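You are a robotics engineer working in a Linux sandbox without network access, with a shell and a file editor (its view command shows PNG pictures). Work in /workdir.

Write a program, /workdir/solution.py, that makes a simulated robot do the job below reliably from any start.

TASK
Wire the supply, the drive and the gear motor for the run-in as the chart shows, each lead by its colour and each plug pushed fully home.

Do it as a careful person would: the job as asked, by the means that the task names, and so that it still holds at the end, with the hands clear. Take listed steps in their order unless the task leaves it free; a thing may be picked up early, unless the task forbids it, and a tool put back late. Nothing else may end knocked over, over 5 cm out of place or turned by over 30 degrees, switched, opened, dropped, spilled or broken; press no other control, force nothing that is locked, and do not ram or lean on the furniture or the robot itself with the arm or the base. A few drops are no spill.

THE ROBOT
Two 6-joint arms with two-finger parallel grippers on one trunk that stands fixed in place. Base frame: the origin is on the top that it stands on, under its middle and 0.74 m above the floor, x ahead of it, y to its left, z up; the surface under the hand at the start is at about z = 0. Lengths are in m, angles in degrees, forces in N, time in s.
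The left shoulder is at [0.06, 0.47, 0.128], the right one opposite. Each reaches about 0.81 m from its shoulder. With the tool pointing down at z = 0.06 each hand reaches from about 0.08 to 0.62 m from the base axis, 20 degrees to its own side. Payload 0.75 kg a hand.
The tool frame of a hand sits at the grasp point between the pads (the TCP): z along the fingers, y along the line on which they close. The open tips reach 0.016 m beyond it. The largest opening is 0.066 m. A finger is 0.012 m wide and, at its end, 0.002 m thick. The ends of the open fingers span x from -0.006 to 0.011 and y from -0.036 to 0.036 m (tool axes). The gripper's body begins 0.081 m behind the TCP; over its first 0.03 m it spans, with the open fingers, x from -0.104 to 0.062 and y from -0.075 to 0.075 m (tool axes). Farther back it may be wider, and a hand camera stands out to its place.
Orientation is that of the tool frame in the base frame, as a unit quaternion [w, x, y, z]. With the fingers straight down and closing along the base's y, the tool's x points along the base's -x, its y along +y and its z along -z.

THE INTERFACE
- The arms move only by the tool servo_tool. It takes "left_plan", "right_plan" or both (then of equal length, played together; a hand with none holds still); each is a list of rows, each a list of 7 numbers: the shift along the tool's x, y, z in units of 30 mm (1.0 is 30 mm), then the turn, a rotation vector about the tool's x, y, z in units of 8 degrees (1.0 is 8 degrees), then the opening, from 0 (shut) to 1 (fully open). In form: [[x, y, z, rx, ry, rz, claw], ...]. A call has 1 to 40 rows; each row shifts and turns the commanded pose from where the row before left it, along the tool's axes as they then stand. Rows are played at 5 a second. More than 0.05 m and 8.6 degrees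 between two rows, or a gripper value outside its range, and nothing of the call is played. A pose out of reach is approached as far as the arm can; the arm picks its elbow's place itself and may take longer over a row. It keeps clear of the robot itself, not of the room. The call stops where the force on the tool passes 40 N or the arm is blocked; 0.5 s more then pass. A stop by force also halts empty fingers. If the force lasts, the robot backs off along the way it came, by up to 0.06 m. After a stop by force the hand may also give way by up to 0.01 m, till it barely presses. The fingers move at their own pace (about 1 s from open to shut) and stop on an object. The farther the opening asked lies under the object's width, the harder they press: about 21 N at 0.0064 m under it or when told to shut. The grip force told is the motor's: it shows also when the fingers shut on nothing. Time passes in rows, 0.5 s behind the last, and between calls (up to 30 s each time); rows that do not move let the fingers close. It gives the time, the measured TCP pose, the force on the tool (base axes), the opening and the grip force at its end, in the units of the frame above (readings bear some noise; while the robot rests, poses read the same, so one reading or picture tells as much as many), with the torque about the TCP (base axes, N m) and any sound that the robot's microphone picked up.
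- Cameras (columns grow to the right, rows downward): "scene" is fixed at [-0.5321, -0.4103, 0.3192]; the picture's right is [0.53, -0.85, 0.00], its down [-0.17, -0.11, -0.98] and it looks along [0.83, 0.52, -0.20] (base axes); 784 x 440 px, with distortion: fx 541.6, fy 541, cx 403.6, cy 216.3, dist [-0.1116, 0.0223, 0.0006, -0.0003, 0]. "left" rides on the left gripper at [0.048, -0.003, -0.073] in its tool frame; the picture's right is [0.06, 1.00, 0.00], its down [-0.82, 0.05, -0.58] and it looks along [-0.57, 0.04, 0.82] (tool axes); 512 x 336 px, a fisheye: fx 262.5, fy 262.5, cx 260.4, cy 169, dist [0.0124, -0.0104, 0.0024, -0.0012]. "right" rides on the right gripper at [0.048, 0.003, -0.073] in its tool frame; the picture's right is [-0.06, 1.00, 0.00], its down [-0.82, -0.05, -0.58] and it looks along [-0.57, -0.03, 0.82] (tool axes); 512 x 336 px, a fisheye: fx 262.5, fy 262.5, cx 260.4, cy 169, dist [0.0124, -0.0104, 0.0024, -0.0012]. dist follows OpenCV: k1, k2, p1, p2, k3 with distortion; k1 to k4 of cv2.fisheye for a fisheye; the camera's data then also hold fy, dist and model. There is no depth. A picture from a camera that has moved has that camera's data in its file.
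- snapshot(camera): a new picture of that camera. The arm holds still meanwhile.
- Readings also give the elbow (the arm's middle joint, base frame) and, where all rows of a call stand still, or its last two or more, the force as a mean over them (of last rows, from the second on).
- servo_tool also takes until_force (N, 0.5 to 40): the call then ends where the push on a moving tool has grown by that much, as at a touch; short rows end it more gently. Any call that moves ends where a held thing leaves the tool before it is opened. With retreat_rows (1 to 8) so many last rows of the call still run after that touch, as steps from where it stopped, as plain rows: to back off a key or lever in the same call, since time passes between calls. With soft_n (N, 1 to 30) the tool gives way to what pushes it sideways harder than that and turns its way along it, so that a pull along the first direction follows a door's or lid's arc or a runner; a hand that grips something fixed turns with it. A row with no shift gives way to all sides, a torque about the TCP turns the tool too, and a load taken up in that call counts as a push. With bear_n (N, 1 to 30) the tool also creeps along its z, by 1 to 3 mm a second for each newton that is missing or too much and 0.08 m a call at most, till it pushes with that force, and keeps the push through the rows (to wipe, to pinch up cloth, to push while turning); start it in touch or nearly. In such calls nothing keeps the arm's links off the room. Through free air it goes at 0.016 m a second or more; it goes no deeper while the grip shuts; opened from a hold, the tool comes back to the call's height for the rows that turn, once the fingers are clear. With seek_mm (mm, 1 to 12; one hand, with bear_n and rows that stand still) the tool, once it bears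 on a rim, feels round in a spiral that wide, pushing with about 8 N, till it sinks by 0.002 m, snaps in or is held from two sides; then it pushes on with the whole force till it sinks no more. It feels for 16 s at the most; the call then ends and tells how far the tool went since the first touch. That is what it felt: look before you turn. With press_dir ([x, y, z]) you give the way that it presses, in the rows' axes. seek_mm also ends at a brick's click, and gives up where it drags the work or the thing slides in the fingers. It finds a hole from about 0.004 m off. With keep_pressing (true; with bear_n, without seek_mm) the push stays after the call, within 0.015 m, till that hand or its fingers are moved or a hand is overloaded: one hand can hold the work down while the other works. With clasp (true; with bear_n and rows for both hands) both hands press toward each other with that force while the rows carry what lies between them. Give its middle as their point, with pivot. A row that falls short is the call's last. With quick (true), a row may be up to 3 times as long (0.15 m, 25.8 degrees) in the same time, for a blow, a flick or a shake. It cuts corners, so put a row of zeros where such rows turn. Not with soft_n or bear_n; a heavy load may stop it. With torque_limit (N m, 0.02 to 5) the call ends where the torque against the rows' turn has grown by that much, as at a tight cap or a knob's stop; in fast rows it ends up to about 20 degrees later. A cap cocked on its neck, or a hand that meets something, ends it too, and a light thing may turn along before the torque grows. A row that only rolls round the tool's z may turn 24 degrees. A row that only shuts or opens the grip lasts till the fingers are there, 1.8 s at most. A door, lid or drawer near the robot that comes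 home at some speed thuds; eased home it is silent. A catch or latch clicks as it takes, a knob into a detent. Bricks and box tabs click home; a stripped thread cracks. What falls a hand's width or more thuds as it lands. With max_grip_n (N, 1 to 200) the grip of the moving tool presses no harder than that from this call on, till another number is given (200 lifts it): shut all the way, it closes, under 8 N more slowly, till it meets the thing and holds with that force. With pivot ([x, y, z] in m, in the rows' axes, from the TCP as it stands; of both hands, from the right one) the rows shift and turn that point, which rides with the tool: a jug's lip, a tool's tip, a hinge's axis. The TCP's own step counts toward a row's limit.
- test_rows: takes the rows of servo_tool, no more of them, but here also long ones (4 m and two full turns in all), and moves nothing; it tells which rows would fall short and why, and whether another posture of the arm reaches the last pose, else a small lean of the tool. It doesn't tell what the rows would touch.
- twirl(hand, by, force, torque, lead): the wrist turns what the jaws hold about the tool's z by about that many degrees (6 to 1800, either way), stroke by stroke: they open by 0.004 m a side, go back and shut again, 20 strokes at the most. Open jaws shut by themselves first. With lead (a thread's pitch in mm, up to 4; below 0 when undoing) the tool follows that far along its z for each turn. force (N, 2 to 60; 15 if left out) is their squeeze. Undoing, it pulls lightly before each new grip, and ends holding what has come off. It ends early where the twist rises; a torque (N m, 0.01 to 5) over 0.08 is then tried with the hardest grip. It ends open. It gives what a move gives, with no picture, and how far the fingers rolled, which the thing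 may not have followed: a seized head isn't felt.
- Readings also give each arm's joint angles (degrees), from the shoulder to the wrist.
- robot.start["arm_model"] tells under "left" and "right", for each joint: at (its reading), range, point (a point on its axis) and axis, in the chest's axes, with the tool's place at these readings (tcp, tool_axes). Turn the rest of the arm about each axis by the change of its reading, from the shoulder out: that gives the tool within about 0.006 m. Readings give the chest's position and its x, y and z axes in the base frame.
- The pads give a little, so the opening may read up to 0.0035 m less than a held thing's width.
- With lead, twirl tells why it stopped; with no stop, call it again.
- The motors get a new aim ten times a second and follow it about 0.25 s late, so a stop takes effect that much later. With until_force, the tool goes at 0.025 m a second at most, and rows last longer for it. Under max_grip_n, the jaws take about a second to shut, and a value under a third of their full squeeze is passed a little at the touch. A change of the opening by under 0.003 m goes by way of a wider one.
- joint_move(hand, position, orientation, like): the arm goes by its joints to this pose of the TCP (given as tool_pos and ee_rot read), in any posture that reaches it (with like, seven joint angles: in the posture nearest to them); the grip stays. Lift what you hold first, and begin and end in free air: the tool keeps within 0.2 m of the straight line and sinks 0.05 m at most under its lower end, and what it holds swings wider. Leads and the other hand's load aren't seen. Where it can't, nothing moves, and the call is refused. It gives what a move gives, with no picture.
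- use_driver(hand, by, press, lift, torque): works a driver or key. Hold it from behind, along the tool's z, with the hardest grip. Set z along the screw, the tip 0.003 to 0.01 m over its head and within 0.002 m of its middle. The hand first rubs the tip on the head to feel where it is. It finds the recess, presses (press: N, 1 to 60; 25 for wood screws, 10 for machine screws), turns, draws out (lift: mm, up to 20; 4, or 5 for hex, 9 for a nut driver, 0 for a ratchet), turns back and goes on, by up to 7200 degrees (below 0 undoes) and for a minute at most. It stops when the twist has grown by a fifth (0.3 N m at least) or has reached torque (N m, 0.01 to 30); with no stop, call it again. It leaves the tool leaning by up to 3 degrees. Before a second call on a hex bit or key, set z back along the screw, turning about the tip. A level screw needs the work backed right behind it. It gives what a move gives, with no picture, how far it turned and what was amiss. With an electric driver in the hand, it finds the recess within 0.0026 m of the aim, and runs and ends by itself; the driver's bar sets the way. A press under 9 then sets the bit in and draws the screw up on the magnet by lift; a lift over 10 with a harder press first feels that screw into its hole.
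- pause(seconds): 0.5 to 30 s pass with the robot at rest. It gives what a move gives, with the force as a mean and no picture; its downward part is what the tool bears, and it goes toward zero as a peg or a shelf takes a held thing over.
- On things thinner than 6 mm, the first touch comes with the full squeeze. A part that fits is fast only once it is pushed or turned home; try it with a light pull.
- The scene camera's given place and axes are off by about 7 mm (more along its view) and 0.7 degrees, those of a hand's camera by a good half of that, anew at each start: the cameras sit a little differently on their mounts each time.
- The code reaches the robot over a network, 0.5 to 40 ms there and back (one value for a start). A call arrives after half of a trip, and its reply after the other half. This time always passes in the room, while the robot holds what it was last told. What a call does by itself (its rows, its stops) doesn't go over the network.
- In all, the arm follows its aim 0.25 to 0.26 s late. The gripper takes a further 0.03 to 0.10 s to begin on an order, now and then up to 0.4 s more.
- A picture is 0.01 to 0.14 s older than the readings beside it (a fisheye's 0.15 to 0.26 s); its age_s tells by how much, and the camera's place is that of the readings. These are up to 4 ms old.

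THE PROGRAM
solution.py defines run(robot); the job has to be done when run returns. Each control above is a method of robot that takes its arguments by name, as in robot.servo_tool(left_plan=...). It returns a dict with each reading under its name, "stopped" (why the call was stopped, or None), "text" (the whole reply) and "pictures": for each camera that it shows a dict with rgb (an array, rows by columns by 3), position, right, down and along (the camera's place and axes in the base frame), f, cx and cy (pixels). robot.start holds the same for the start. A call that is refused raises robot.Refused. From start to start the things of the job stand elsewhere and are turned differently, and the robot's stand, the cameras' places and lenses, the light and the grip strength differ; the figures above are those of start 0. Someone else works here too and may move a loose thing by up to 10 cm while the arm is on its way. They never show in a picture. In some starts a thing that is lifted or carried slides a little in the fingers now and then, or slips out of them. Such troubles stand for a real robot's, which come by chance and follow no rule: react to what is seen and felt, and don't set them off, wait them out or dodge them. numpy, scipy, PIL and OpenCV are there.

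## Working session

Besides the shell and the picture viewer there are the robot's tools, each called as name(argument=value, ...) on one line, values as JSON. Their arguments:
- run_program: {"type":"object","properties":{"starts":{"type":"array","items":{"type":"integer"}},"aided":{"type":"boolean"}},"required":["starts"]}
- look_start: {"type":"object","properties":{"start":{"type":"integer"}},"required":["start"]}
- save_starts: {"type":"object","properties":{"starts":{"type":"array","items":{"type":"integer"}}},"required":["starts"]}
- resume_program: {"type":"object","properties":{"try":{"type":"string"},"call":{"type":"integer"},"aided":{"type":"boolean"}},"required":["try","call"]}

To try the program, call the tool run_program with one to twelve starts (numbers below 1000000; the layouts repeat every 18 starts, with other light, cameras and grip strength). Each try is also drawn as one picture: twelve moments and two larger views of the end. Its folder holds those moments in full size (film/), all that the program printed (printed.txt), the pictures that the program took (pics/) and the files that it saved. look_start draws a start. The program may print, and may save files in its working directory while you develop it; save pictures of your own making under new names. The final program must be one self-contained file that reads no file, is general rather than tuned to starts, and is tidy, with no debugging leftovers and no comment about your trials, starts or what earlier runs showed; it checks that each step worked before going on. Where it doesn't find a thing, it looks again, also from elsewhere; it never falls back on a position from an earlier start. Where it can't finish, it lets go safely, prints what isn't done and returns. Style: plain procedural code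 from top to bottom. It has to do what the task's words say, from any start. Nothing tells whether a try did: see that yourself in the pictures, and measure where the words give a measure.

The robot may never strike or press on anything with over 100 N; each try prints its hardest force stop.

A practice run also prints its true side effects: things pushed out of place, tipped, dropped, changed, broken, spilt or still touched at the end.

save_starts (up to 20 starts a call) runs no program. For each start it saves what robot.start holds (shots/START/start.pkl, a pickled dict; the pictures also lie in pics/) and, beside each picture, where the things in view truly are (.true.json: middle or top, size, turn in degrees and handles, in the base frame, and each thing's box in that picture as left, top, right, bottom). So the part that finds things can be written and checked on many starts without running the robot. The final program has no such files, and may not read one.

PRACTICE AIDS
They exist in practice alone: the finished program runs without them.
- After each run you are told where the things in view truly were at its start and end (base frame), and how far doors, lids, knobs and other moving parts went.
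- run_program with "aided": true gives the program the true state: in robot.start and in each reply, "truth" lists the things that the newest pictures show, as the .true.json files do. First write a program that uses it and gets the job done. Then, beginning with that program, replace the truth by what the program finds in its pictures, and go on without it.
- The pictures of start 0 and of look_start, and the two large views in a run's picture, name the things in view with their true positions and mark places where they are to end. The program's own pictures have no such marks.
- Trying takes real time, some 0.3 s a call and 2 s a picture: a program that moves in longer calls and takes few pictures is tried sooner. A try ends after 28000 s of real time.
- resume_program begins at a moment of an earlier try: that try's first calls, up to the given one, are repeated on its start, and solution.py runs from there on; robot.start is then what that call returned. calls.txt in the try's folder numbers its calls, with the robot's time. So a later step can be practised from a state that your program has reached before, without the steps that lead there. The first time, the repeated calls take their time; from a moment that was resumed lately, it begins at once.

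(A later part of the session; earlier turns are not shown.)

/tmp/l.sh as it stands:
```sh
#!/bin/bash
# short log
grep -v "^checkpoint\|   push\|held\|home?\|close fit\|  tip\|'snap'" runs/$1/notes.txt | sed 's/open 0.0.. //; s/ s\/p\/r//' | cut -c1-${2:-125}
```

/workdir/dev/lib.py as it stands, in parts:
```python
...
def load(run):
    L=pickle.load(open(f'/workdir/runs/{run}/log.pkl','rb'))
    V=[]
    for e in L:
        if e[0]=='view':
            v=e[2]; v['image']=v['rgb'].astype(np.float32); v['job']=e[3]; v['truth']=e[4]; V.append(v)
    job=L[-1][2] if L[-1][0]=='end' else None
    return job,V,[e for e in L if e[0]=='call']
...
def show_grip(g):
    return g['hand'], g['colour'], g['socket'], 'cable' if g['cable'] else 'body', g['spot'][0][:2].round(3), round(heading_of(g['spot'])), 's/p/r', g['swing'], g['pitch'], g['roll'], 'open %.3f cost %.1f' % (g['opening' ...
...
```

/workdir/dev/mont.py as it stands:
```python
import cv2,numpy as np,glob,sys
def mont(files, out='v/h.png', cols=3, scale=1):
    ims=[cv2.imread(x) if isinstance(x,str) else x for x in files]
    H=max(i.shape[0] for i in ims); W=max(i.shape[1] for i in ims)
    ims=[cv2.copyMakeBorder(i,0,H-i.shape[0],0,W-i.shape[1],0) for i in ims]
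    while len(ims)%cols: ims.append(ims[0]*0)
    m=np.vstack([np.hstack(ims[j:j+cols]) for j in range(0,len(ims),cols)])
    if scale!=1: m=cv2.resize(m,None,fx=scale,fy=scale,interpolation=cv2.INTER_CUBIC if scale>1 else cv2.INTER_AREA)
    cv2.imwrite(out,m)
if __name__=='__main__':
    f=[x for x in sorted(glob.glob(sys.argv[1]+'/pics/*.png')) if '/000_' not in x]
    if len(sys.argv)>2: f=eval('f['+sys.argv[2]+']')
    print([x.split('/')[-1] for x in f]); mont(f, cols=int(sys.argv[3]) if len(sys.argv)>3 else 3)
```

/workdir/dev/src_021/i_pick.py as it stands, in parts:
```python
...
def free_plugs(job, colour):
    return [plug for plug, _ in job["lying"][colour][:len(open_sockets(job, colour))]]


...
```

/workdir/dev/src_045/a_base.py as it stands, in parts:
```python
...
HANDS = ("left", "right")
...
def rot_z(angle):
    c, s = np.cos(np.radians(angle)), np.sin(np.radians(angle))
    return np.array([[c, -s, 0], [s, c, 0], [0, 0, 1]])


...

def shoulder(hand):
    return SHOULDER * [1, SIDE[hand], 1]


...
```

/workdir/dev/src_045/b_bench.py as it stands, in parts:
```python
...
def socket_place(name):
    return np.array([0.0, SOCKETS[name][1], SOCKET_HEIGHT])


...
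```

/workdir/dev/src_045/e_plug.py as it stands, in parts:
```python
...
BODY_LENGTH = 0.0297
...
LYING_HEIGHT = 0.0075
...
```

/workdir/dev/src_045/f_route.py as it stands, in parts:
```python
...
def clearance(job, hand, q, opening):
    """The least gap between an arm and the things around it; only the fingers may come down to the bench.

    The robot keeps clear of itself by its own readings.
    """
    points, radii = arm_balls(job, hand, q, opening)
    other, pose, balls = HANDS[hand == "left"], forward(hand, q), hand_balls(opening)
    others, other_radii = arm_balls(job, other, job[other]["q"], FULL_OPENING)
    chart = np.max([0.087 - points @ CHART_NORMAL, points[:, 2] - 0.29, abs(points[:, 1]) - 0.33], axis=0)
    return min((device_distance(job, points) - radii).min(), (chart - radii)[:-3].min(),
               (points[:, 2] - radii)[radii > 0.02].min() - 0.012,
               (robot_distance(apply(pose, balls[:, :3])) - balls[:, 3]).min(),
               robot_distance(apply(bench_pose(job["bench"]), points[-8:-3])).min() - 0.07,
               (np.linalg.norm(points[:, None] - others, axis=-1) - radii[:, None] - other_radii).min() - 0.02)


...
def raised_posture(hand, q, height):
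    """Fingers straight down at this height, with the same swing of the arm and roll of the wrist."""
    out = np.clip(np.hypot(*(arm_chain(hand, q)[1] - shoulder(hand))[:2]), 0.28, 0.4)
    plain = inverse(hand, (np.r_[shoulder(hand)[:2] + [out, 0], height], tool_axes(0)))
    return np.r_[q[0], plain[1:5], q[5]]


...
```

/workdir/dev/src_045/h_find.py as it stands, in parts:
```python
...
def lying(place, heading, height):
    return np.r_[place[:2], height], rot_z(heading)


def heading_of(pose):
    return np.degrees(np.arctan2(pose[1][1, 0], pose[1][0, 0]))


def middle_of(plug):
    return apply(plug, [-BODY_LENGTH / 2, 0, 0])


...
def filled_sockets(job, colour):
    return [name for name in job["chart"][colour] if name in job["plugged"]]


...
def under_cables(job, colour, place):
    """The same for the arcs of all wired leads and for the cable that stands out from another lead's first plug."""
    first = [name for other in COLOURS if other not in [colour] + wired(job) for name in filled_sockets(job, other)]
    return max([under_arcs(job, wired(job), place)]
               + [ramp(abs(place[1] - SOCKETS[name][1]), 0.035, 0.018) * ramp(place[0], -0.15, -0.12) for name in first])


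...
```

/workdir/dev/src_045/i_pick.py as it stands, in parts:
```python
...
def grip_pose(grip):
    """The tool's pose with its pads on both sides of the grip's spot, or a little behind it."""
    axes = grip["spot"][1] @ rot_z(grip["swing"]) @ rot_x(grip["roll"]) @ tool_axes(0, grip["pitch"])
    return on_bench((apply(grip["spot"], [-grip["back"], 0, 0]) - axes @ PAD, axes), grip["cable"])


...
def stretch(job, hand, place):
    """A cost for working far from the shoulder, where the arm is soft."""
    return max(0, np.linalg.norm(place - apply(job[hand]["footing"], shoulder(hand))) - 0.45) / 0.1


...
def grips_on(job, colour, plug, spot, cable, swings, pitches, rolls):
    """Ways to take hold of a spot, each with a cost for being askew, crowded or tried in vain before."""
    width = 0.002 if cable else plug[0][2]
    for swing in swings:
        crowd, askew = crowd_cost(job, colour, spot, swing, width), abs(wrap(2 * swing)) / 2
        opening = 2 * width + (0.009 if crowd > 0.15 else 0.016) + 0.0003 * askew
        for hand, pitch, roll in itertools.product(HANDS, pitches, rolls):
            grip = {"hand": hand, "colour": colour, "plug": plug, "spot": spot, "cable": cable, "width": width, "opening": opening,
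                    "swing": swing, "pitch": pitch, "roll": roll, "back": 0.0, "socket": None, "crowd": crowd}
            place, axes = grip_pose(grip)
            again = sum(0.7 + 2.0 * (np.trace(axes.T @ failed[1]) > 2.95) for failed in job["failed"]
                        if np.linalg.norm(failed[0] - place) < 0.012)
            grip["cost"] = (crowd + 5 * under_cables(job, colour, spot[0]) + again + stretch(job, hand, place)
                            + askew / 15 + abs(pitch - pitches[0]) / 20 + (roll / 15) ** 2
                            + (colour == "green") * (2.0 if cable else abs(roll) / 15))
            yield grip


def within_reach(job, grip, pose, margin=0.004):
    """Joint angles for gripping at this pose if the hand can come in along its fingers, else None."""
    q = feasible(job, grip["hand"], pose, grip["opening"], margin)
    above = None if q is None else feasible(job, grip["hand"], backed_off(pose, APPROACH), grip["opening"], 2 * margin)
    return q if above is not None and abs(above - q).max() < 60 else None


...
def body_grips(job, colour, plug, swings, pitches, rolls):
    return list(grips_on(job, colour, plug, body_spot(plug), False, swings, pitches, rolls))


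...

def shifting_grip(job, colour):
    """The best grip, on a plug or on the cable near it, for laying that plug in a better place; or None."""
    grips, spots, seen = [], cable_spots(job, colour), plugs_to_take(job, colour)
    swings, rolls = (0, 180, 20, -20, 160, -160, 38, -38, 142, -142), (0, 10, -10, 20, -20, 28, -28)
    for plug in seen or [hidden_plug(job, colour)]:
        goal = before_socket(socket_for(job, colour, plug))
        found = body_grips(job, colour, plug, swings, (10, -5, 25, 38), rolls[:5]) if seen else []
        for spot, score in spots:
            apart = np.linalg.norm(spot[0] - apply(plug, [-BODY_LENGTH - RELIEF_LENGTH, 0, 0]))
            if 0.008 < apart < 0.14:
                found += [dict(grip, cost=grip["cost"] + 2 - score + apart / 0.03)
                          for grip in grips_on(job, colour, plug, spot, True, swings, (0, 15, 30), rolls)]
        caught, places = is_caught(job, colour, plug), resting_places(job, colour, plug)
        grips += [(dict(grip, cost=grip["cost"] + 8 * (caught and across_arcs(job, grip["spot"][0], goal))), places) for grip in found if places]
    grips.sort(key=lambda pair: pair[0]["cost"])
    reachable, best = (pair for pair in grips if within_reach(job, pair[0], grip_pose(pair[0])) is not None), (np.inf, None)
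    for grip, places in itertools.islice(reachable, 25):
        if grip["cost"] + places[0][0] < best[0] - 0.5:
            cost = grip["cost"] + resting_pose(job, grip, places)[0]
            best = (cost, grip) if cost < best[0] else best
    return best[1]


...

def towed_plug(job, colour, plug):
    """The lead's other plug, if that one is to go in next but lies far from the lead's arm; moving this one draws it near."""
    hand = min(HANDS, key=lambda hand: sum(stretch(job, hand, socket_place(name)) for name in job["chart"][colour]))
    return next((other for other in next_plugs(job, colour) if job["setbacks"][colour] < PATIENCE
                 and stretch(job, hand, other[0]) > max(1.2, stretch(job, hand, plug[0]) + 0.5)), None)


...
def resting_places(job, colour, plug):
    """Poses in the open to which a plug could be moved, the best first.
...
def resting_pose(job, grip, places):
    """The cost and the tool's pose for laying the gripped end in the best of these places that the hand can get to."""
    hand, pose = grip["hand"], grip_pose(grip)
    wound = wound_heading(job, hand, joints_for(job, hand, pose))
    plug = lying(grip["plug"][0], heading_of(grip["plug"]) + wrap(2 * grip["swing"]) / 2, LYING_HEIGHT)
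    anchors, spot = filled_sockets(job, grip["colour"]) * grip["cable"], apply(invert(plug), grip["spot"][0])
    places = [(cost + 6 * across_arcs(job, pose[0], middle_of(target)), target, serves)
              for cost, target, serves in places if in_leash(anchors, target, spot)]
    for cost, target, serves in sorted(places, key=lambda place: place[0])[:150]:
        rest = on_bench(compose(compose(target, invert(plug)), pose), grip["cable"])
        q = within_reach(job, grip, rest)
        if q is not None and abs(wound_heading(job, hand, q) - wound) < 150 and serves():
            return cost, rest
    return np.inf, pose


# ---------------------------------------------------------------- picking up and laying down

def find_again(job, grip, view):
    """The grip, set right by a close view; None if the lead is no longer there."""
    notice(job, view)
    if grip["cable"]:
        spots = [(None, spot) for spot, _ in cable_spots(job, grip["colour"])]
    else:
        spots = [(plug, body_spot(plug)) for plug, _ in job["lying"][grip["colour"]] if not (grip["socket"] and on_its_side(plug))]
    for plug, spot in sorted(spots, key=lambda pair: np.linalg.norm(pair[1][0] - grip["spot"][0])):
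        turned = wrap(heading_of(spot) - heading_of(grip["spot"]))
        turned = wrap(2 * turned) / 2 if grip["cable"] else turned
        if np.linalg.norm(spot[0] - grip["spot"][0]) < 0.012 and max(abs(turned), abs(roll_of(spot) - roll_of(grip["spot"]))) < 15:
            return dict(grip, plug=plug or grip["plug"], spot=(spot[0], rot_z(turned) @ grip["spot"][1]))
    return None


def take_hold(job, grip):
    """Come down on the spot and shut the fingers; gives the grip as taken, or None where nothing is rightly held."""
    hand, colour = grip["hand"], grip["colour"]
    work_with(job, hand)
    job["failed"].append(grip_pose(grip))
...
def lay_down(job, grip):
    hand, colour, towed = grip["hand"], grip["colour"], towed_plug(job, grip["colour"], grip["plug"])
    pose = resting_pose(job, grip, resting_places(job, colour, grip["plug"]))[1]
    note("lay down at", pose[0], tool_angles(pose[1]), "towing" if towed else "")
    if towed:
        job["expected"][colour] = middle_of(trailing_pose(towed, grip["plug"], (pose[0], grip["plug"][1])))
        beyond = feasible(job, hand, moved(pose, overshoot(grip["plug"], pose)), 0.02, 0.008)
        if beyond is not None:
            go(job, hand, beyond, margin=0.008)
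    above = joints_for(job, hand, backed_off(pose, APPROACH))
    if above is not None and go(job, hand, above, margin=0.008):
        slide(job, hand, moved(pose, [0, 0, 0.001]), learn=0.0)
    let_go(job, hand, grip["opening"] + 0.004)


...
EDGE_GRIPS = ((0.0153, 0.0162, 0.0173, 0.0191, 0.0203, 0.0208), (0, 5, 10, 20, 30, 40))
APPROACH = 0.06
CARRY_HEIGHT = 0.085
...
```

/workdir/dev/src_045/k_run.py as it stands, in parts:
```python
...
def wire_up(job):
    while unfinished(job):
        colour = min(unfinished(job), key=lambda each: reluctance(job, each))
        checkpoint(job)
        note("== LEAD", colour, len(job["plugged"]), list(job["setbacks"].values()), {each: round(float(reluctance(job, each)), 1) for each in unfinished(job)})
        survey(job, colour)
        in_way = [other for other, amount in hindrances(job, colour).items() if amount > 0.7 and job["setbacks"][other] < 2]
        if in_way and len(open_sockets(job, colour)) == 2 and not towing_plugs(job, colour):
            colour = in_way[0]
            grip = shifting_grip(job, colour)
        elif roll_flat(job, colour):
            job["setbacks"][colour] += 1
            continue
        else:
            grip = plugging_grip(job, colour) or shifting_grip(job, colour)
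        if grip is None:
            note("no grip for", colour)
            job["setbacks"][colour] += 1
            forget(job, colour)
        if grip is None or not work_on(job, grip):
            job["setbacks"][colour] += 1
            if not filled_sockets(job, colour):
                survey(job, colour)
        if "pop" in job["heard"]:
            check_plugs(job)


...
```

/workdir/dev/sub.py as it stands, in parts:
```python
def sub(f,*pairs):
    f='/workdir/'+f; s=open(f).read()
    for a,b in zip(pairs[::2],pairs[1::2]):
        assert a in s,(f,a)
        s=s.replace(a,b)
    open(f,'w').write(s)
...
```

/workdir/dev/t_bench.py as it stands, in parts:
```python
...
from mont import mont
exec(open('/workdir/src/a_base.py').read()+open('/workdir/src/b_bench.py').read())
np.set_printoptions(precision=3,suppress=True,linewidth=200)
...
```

```bash
cd /workdir; export OMP_NUM_THREADS=1; cat > /tmp/r2.py <<'EOF'
import sys; sys.path.insert(0,'/workdir/dev')
from lib import *
import os
print(sorted(int(os.path.basename(f)[5:-4]) for f in glob.glob('runs/045_start191/check*.pkl')))
job=pickle.load(open('runs/045_start191/check367.pkl','rb'))
for h in HANDS: job[h]['q']=raised_posture(h,np.zeros(6),0.32)
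swings, rolls = (0, 180, 20, -20, 160, -160, 38, -38, 142, -142), (0, 10, -10, 20, -20, 28, -28)
for pl in ([],job['plugged']):
  job['plugged']=pl
  for hd in (90,):
    print('heading',hd,len(pl))
    for x in (-0.03,-0.06,-0.09,-0.12,-0.15,-0.18,-0.21):
        row=[]
        for y in np.arange(-0.12,0.121,0.03):
            plug=lying(np.array([x,y])+rot_z(hd)[:2,0]*0.015,hd,LYING_HEIGHT)
            G=[g for g in body_grips(job,'red',plug,swings,(10,-5,25,38),rolls[:5]) if within_reach(job,g,grip_pose(g)) is not None]
            row.append('%3d/%-3d'%tuple(sum(g['hand']==h for g in G) for h in HANDS))
        print('%.2f'%x,*row,'stretch r at y=0 %.2f'%stretch(job,'right',np.array([x,0,0])),flush=True)
EOF
timeout 300 python3 /tmp/r2.py; for s in 11 47 101 173; do /tmp/l.sh 045_start$s 170 | grep -A3 "GRIP right red None"; done
```

```text
[40, 43, 61, 79, 97, 111, 121, 131, 142, 163, 176, 201, 216, 236, 252, 263, 281, 302, 316, 337, 349, 367, 410, 422, 434, 442, 450, 458, 466, 474, 482]
heading 90 0
-0.03   0/0     0/0     0/0     0/0     0/1     0/1     0/3     0/4     0/7   stretch r at y=0 1.71
-0.06   1/0     1/0     0/1     0/2     0/7     0/11    0/19    0/23    0/26  stretch r at y=0 1.90
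-0.09   3/0     2/1     1/3     1/10    0/15    0/24    0/30    0/41    0/52  stretch r at y=0 2.09
-0.12  13/0     8/0     3/5     3/11    2/26    0/36    0/53    0/65    0/76  stretch r at y=0 2.29
-0.15   2/0     1/0     1/0     1/6     1/15    0/27    0/40    0/57    0/67  stretch r at y=0 2.50
-0.18   0/0     0/0     0/0     0/1     0/7     0/13    0/22    0/38    0/52  stretch r at y=0 2.72
-0.21   0/0     0/0     0/0     0/0     0/1     0/6     0/11    0/17    0/32  stretch r at y=0 2.94
heading 90 6
-0.03   0/0     0/0     0/0     0/0     0/0     0/0     0/3     0/4     0/7   stretch r at y=0 1.71
-0.06   0/0     1/0     0/0     0/0     0/0     0/3     0/16    0/21    0/23  stretch r at y=0 1.90
-0.09   3/0     2/0     0/0     0/3     0/6     0/19    0/29    0/38    0/47  stretch r at y=0 2.09
-0.12  12/0     8/0     3/3     3/9     1/26    0/36    0/53    0/62    0/74  stretch r at y=0 2.29
-0.15   2/0     1/0     1/0     1/5     1/15    0/27    0/40    0/57    0/67  stretch r at y=0 2.50
-0.18   0/0     0/0     0/0     0/1     0/7     0/13    0/22    0/38    0/52  stretch r at y=0 2.72
-0.21   0/0     0/0     0/0     0/0     0/1     0/6     0/11    0/17    0/32  stretch r at y=0 2.94
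[178] GRIP right red None body [-0.137  0.064] 91 180 10 -10 cost 2.4
[185] shut 0.0 0.014 [ 1.   0.2 -1.6]
[186] lay down at [-0.0878  0.5089  0.0197] [-88.2462   9.8466 -10.1511] towing
[194] survey right -0.11 0.21 0 [([-0.116, 0.194], -88, 0, 1.0)]
--
[196] GRIP right red None body [-0.115  0.195] -89 180 10 0 cost 1.0
[205] shut 0.0 0.0136 [ 0.5  0.1 -0.7]
[206] lay down at [-0.1     0.2411  0.0184] [90. 10.  0.] 
[214] survey right -0.11 0.21 0 [([-0.099, 0.234], -77, 0, 1.0)]
[166] GRIP right red None body [-0.132  0.066] 90 180 10 -10 cost 2.3
[173] shut 0.0 0.0143 [ 0.7  0.6 -1.5]
[174] lay down at [-0.0878  0.5389  0.0197] [-88.2462   9.8466 -10.1511] towing
[182] survey right -0.11 0.21 0 [([-0.098, 0.208], -102, 0, 1.0)]
--
[184] GRIP right red None body [-0.098  0.208] -102 180 10 0 cost 0.8
[192] shut 0.0 0.0136 [-1.2  0.6  0.3]
[193] lay down at [-0.1     0.2411  0.0184] [90. 10.  0.] 
[201] survey right -0.11 0.21 0 [([-0.1, 0.239], -91, 0, 1.0)]
[174] GRIP right red None body [-0.138  0.067] 92 180 10 -10 cost 2.4
[181] shut 0.0 0.0142 [-0.3 -0.5  1.2]
[182] lay down at [-0.0878  0.5389  0.0197] [-88.2462   9.8466 -10.1511] towing
[190] survey right -0.11 0.21 0 [([-0.098, 0.192], -97, 0, 1.0)]
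--
[192] GRIP right red None body [-0.097  0.192] -97 180 10 0 cost 0.9
[200] shut 0.0 0.0136 [-0.1  0.8  0.6]
[201] lay down at [-0.1     0.2411  0.0184] [90. 10.  0.] 
[209] survey right -0.11 0.21 0 [([-0.108, 0.237], -86, 0, 1.0)]
[182] GRIP right red None body [-0.12   0.055] 64 180 10 -10 cost 2.6
[191] shut 0.0 0.014 [0.9 0.4 0.2]
[192] lay down at [-0.0287  0.5079  0.0197] [-118.2462    9.8466  -10.1511] towing
[200] survey right -0.11 0.21 0 [([-0.093, 0.219], -61, 0, 1.0)]
```

```bash
cd /workdir; export OMP_NUM_THREADS=1; cat > /tmp/e3.py <<'EOF'
import sys; sys.path.insert(0,'/workdir/dev')
from sub import *
sub('src/i_pick.py','''    swings, rolls = (0, 180, 20, -20, 160, -160, 38, -38, 142, -142), (0, 10, -10, 20, -20, 28, -28)
''','','found = body_grips(job, colour, plug, swings, (10, -5, 25, 38), rolls[:5]) if seen else []','found = lifting_grips(job, colour, plug) if seen else []',
'spot, True, swings, (0, 15, 30), rolls)]','spot, True, LIFTING_SWINGS, (0, 15, 30), LIFTING_ROLLS)]',
'''def shifting_grip(''','''def lifting_grips(job, colour, plug):
    return body_grips(job, colour, plug, LIFTING_SWINGS, (10, -5, 25, 38), LIFTING_ROLLS[:5])


def shifting_grip(''',
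'''    hand = min(HANDS, key=lambda hand: sum(stretch(job, hand, socket_place(name)) for name in job["chart"][colour]))
''','''    hand = own_hand(job, colour)
''','''def towed_plug(''','''def own_hand(job, colour):
    return min(HANDS, key=lambda hand: sum(stretch(job, hand, socket_place(name)) for name in job["chart"][colour]))


def towed_plug(''',
'''    return np.inf, pose
''','''    return np.inf, pose


def grips_of(job, hand, colour, plug):
    return (grip for grip in lifting_grips(job, colour, plug)
            if grip["hand"] == hand and within_reach(job, grip, grip_pose(grip)) is not None)


def passing_grip(job, colour):
    """A grip with which the other hand lays a loose lead that has strayed where its own hand can take it; or None."""
    own, places = own_hand(job, colour), []
    plug = min(free_plugs(job, colour), key=lambda plug: stretch(job, own, plug[0]), default=None)
    if plug is None or filled_sockets(job, colour):
        return None
    for x, y, turned in itertools.product((-0.09, -0.12, -0.15), np.arange(-0.15, 0.16, 0.03), (0, 20, -20)):
        heading = heading_of(plug) + turned
        target = lying(np.array([x, y]) + rot_z(heading)[:2, 0] * BODY_LENGTH / 2, heading, LYING_HEIGHT)
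        gain = stretch(job, own, plug[0]) - stretch(job, own, target[0])
        if gain > 0.3 and next(grips_of(job, own, colour, target), None):
            places.append((abs(turned) / 50 + 3 * under_cables(job, colour, middle_of(target)) - 5 * gain, target, lambda: True))
    options = [(grip["cost"] + resting_pose(job, grip, places)[0], grip) for grip in grips_of(job, other_hand(own), colour, plug)]
    cost, grip = min(options, key=lambda option: option[0], default=(np.inf, None))
    return dict(grip, places=places) if cost < np.inf else None
''','"back": 0.0, "socket": None, "crowd": crowd}','"back": 0.0, "socket": None, "places": [], "crowd": crowd}',
'resting_pose(job, grip, resting_places(job, colour, grip["plug"]))[1]','resting_pose(job, grip, grip["places"] or resting_places(job, colour, grip["plug"]))[1]',
'APPROACH = 0.06','LIFTING_SWINGS = (0, 180, 20, -20, 160, -160, 38, -38, 142, -142)\nLIFTING_ROLLS = (0, 10, -10, 20, -20, 28, -28)\nAPPROACH = 0.06')
sub('src/a_base.py','def shoulder(hand):','def other_hand(hand):\n    return "right" if hand == "left" else "left"\n\n\ndef shoulder(hand):')
sub('src/f_route.py','HANDS[hand == "left"]','other_hand(hand)')
sub('src/k_run.py','or shifting_grip(job, colour)\n','or shifting_grip(job, colour) or passing_grip(job, colour)\n')
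EOF
python3 /tmp/e3.py; cat > /tmp/r3.py <<'EOF'
import sys; sys.path.insert(0,'/workdir/dev')
from lib import *
for n in (410,434,450):
    job=pickle.load(open('runs/045_start191/check%d.pkl'%n,'rb')); job['setbacks']['red']=1
    print([(middle_of(p),heading_of(p)) for p in free_plugs(job,'red')],job['working'])
    for park in (0,1):
        if park:
            for h in HANDS: job[h]['q']=raised_posture(h,np.zeros(6),0.32)
        t=time.process_time(); g=passing_grip(job,'red')
        print(n,g and (show_grip(g),resting_pose(job,g,g['places'])[1][0],len(g['places'])),time.process_time()-t)
EOF
timeout 300 python3 /tmp/r3.py
```

```text
[(array([-0.102, -0.193,  0.007]), np.float64(-95.27919480352467))] right
410 (('left', 'red', None, 'body', array([-0.102, -0.193]), -95, 's/p/r', 142, 25, 20, 'open 0.035 cost 16.0'), array([-0.123, -0.066,  0.021]), 66) 6.3120526990000005
410 (('left', 'red', None, 'body', array([-0.102, -0.193]), -95, 's/p/r', 142, 25, 20, 'open 0.035 cost 16.0'), array([-0.123, -0.036,  0.021]), 66) 6.191542768
[(array([-0.101, -0.199,  0.007]), np.float64(81.34056974559465))] right
434 (('left', 'red', None, 'body', array([-0.101, -0.199]), 81, 's/p/r', 142, -5, -20, 'open 0.035 cost 13.5'), array([-0.109, -0.067,  0.019]), 66) 6.888417607999999
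434 (('left', 'red', None, 'body', array([-0.101, -0.199]), 81, 's/p/r', 142, -5, -20, 'open 0.035 cost 13.5'), array([-0.109, -0.067,  0.019]), 66) 6.506294197999999
[(array([-0.101, -0.199,  0.007]), np.float64(81.4394794950827))] right
450 (('left', 'red', None, 'body', array([-0.101, -0.199]), 81, 's/p/r', 142, -5, -20, 'open 0.035 cost 12.8'), array([-0.109, -0.067,  0.019]), 66) 6.6912428580000025
450 (('left', 'red', None, 'body', array([-0.101, -0.199]), 81, 's/p/r', 142, -5, -20, 'open 0.035 cost 12.8'), array([-0.109, -0.067,  0.019]), 66) 6.576818017999997
```

```bash
cd /workdir; python3 -c "import black" 2>&1; python3 -c "import pyflakes" 2>&1; python3 -c "import pycodestyle" 2>&1; python3 --version; for w in 120 125 130 140; do cat src/*.py | grep -v "^ *note(" | awk -v w=$w 'length>w' | wc -l; done
```

```text
Traceback (most recent call last):
  File "<string>", line 1, in <module>
    import black
ModuleNotFoundError: No module named 'black'
Traceback (most recent call last):
  File "<string>", line 1, in <module>
    import pyflakes
ModuleNotFoundError: No module named 'pyflakes'
Traceback (most recent call last):
  File "<string>", line 1, in <module>
    import pycodestyle
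ModuleNotFoundError: No module named 'pycodestyle'
Python 3.13.15
78
52
27
7
```

```bash
cd /workdir; awk 'length>120 && $0 !~ /^ *note\(/ {print FILENAME":"FNR":"length}' src/*.py | tr '\n' ' '
```

```text
src/b_bench.py:16:128 src/c_move.py:6:122 src/c_move.py:41:126 src/d_calib.py:53:124 src/d_calib.py:126:137 src/d_calib.py:145:138 src/d_calib.py:150:125 src/d_calib.py:173:125 src/d_calib.py:174:129 src/f_route.py:119:121 src/f_route.py:176:122 src/f_route.py:178:126 src/g_start.py:6:147 src/g_start.py:11:127 src/g_start.py:89:128 src/g_start.py:92:129 src/g_start.py:93:131 src/h_find.py:17:130 src/h_find.py:90:125 src/h_find.py:115:130 src/h_find.py:116:131 src/h_find.py:117:134 src/h_find.py:119:121 src/h_find.py:147:136 src/h_find.py:156:124 src/h_find.py:182:129 src/h_find.py:208:126 src/h_find.py:212:123 src/h_find.py:224:131 src/h_find.py:225:122 src/h_find.py:243:126 src/h_find.py:248:136 src/h_find.py:262:122 src/h_find.py:280:123 src/h_find.py:299:121 src/h_find.py:311:137 src/h_find.py:314:127 src/h_find.py:315:131 src/h_find.py:316:129 src/i_pick.py:52:126 src/i_pick.py:64:131 src/i_pick.py:65:124 src/i_pick.py:111:127 src/i_pick.py:118:128 src/i_pick.py:148:122 src/i_pick.py:150:145 src/i_pick.py:152:124 src/i_pick.py:164:124 src/i_pick.py:169:125 src/i_pick.py:178:126 src/i_pick.py:213:149 src/i_pick.py:220:139 src/i_pick.py:222:135 src/i_pick.py:258:129 src/i_pick.py:259:130 src/i_pick.py:272:131 src/i_pick.py:276:131 src/i_pick.py:322:125 src/i_pick.py:398:127 src/i_pick.py:405:125 src/i_pick.py:408:149 src/i_pick.py:411:134 src/j_insert.py:29:134 src/j_insert.py:84:121 src/j_insert.py:124:130 src/j_insert.py:149:143 src/j_insert.py:150:121 src/j_insert.py:152:134 src/j_insert.py:156:144 src/j_insert.py:173:127 src/j_insert.py:193:123 src/j_insert.py:201:126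 src/j_insert.py:202:133 src/j_insert.py:209:128 src/j_insert.py:224:125 src/k_run.py:66:142 src/k_run.py:84:139 src/k_run.py:98:124 
```

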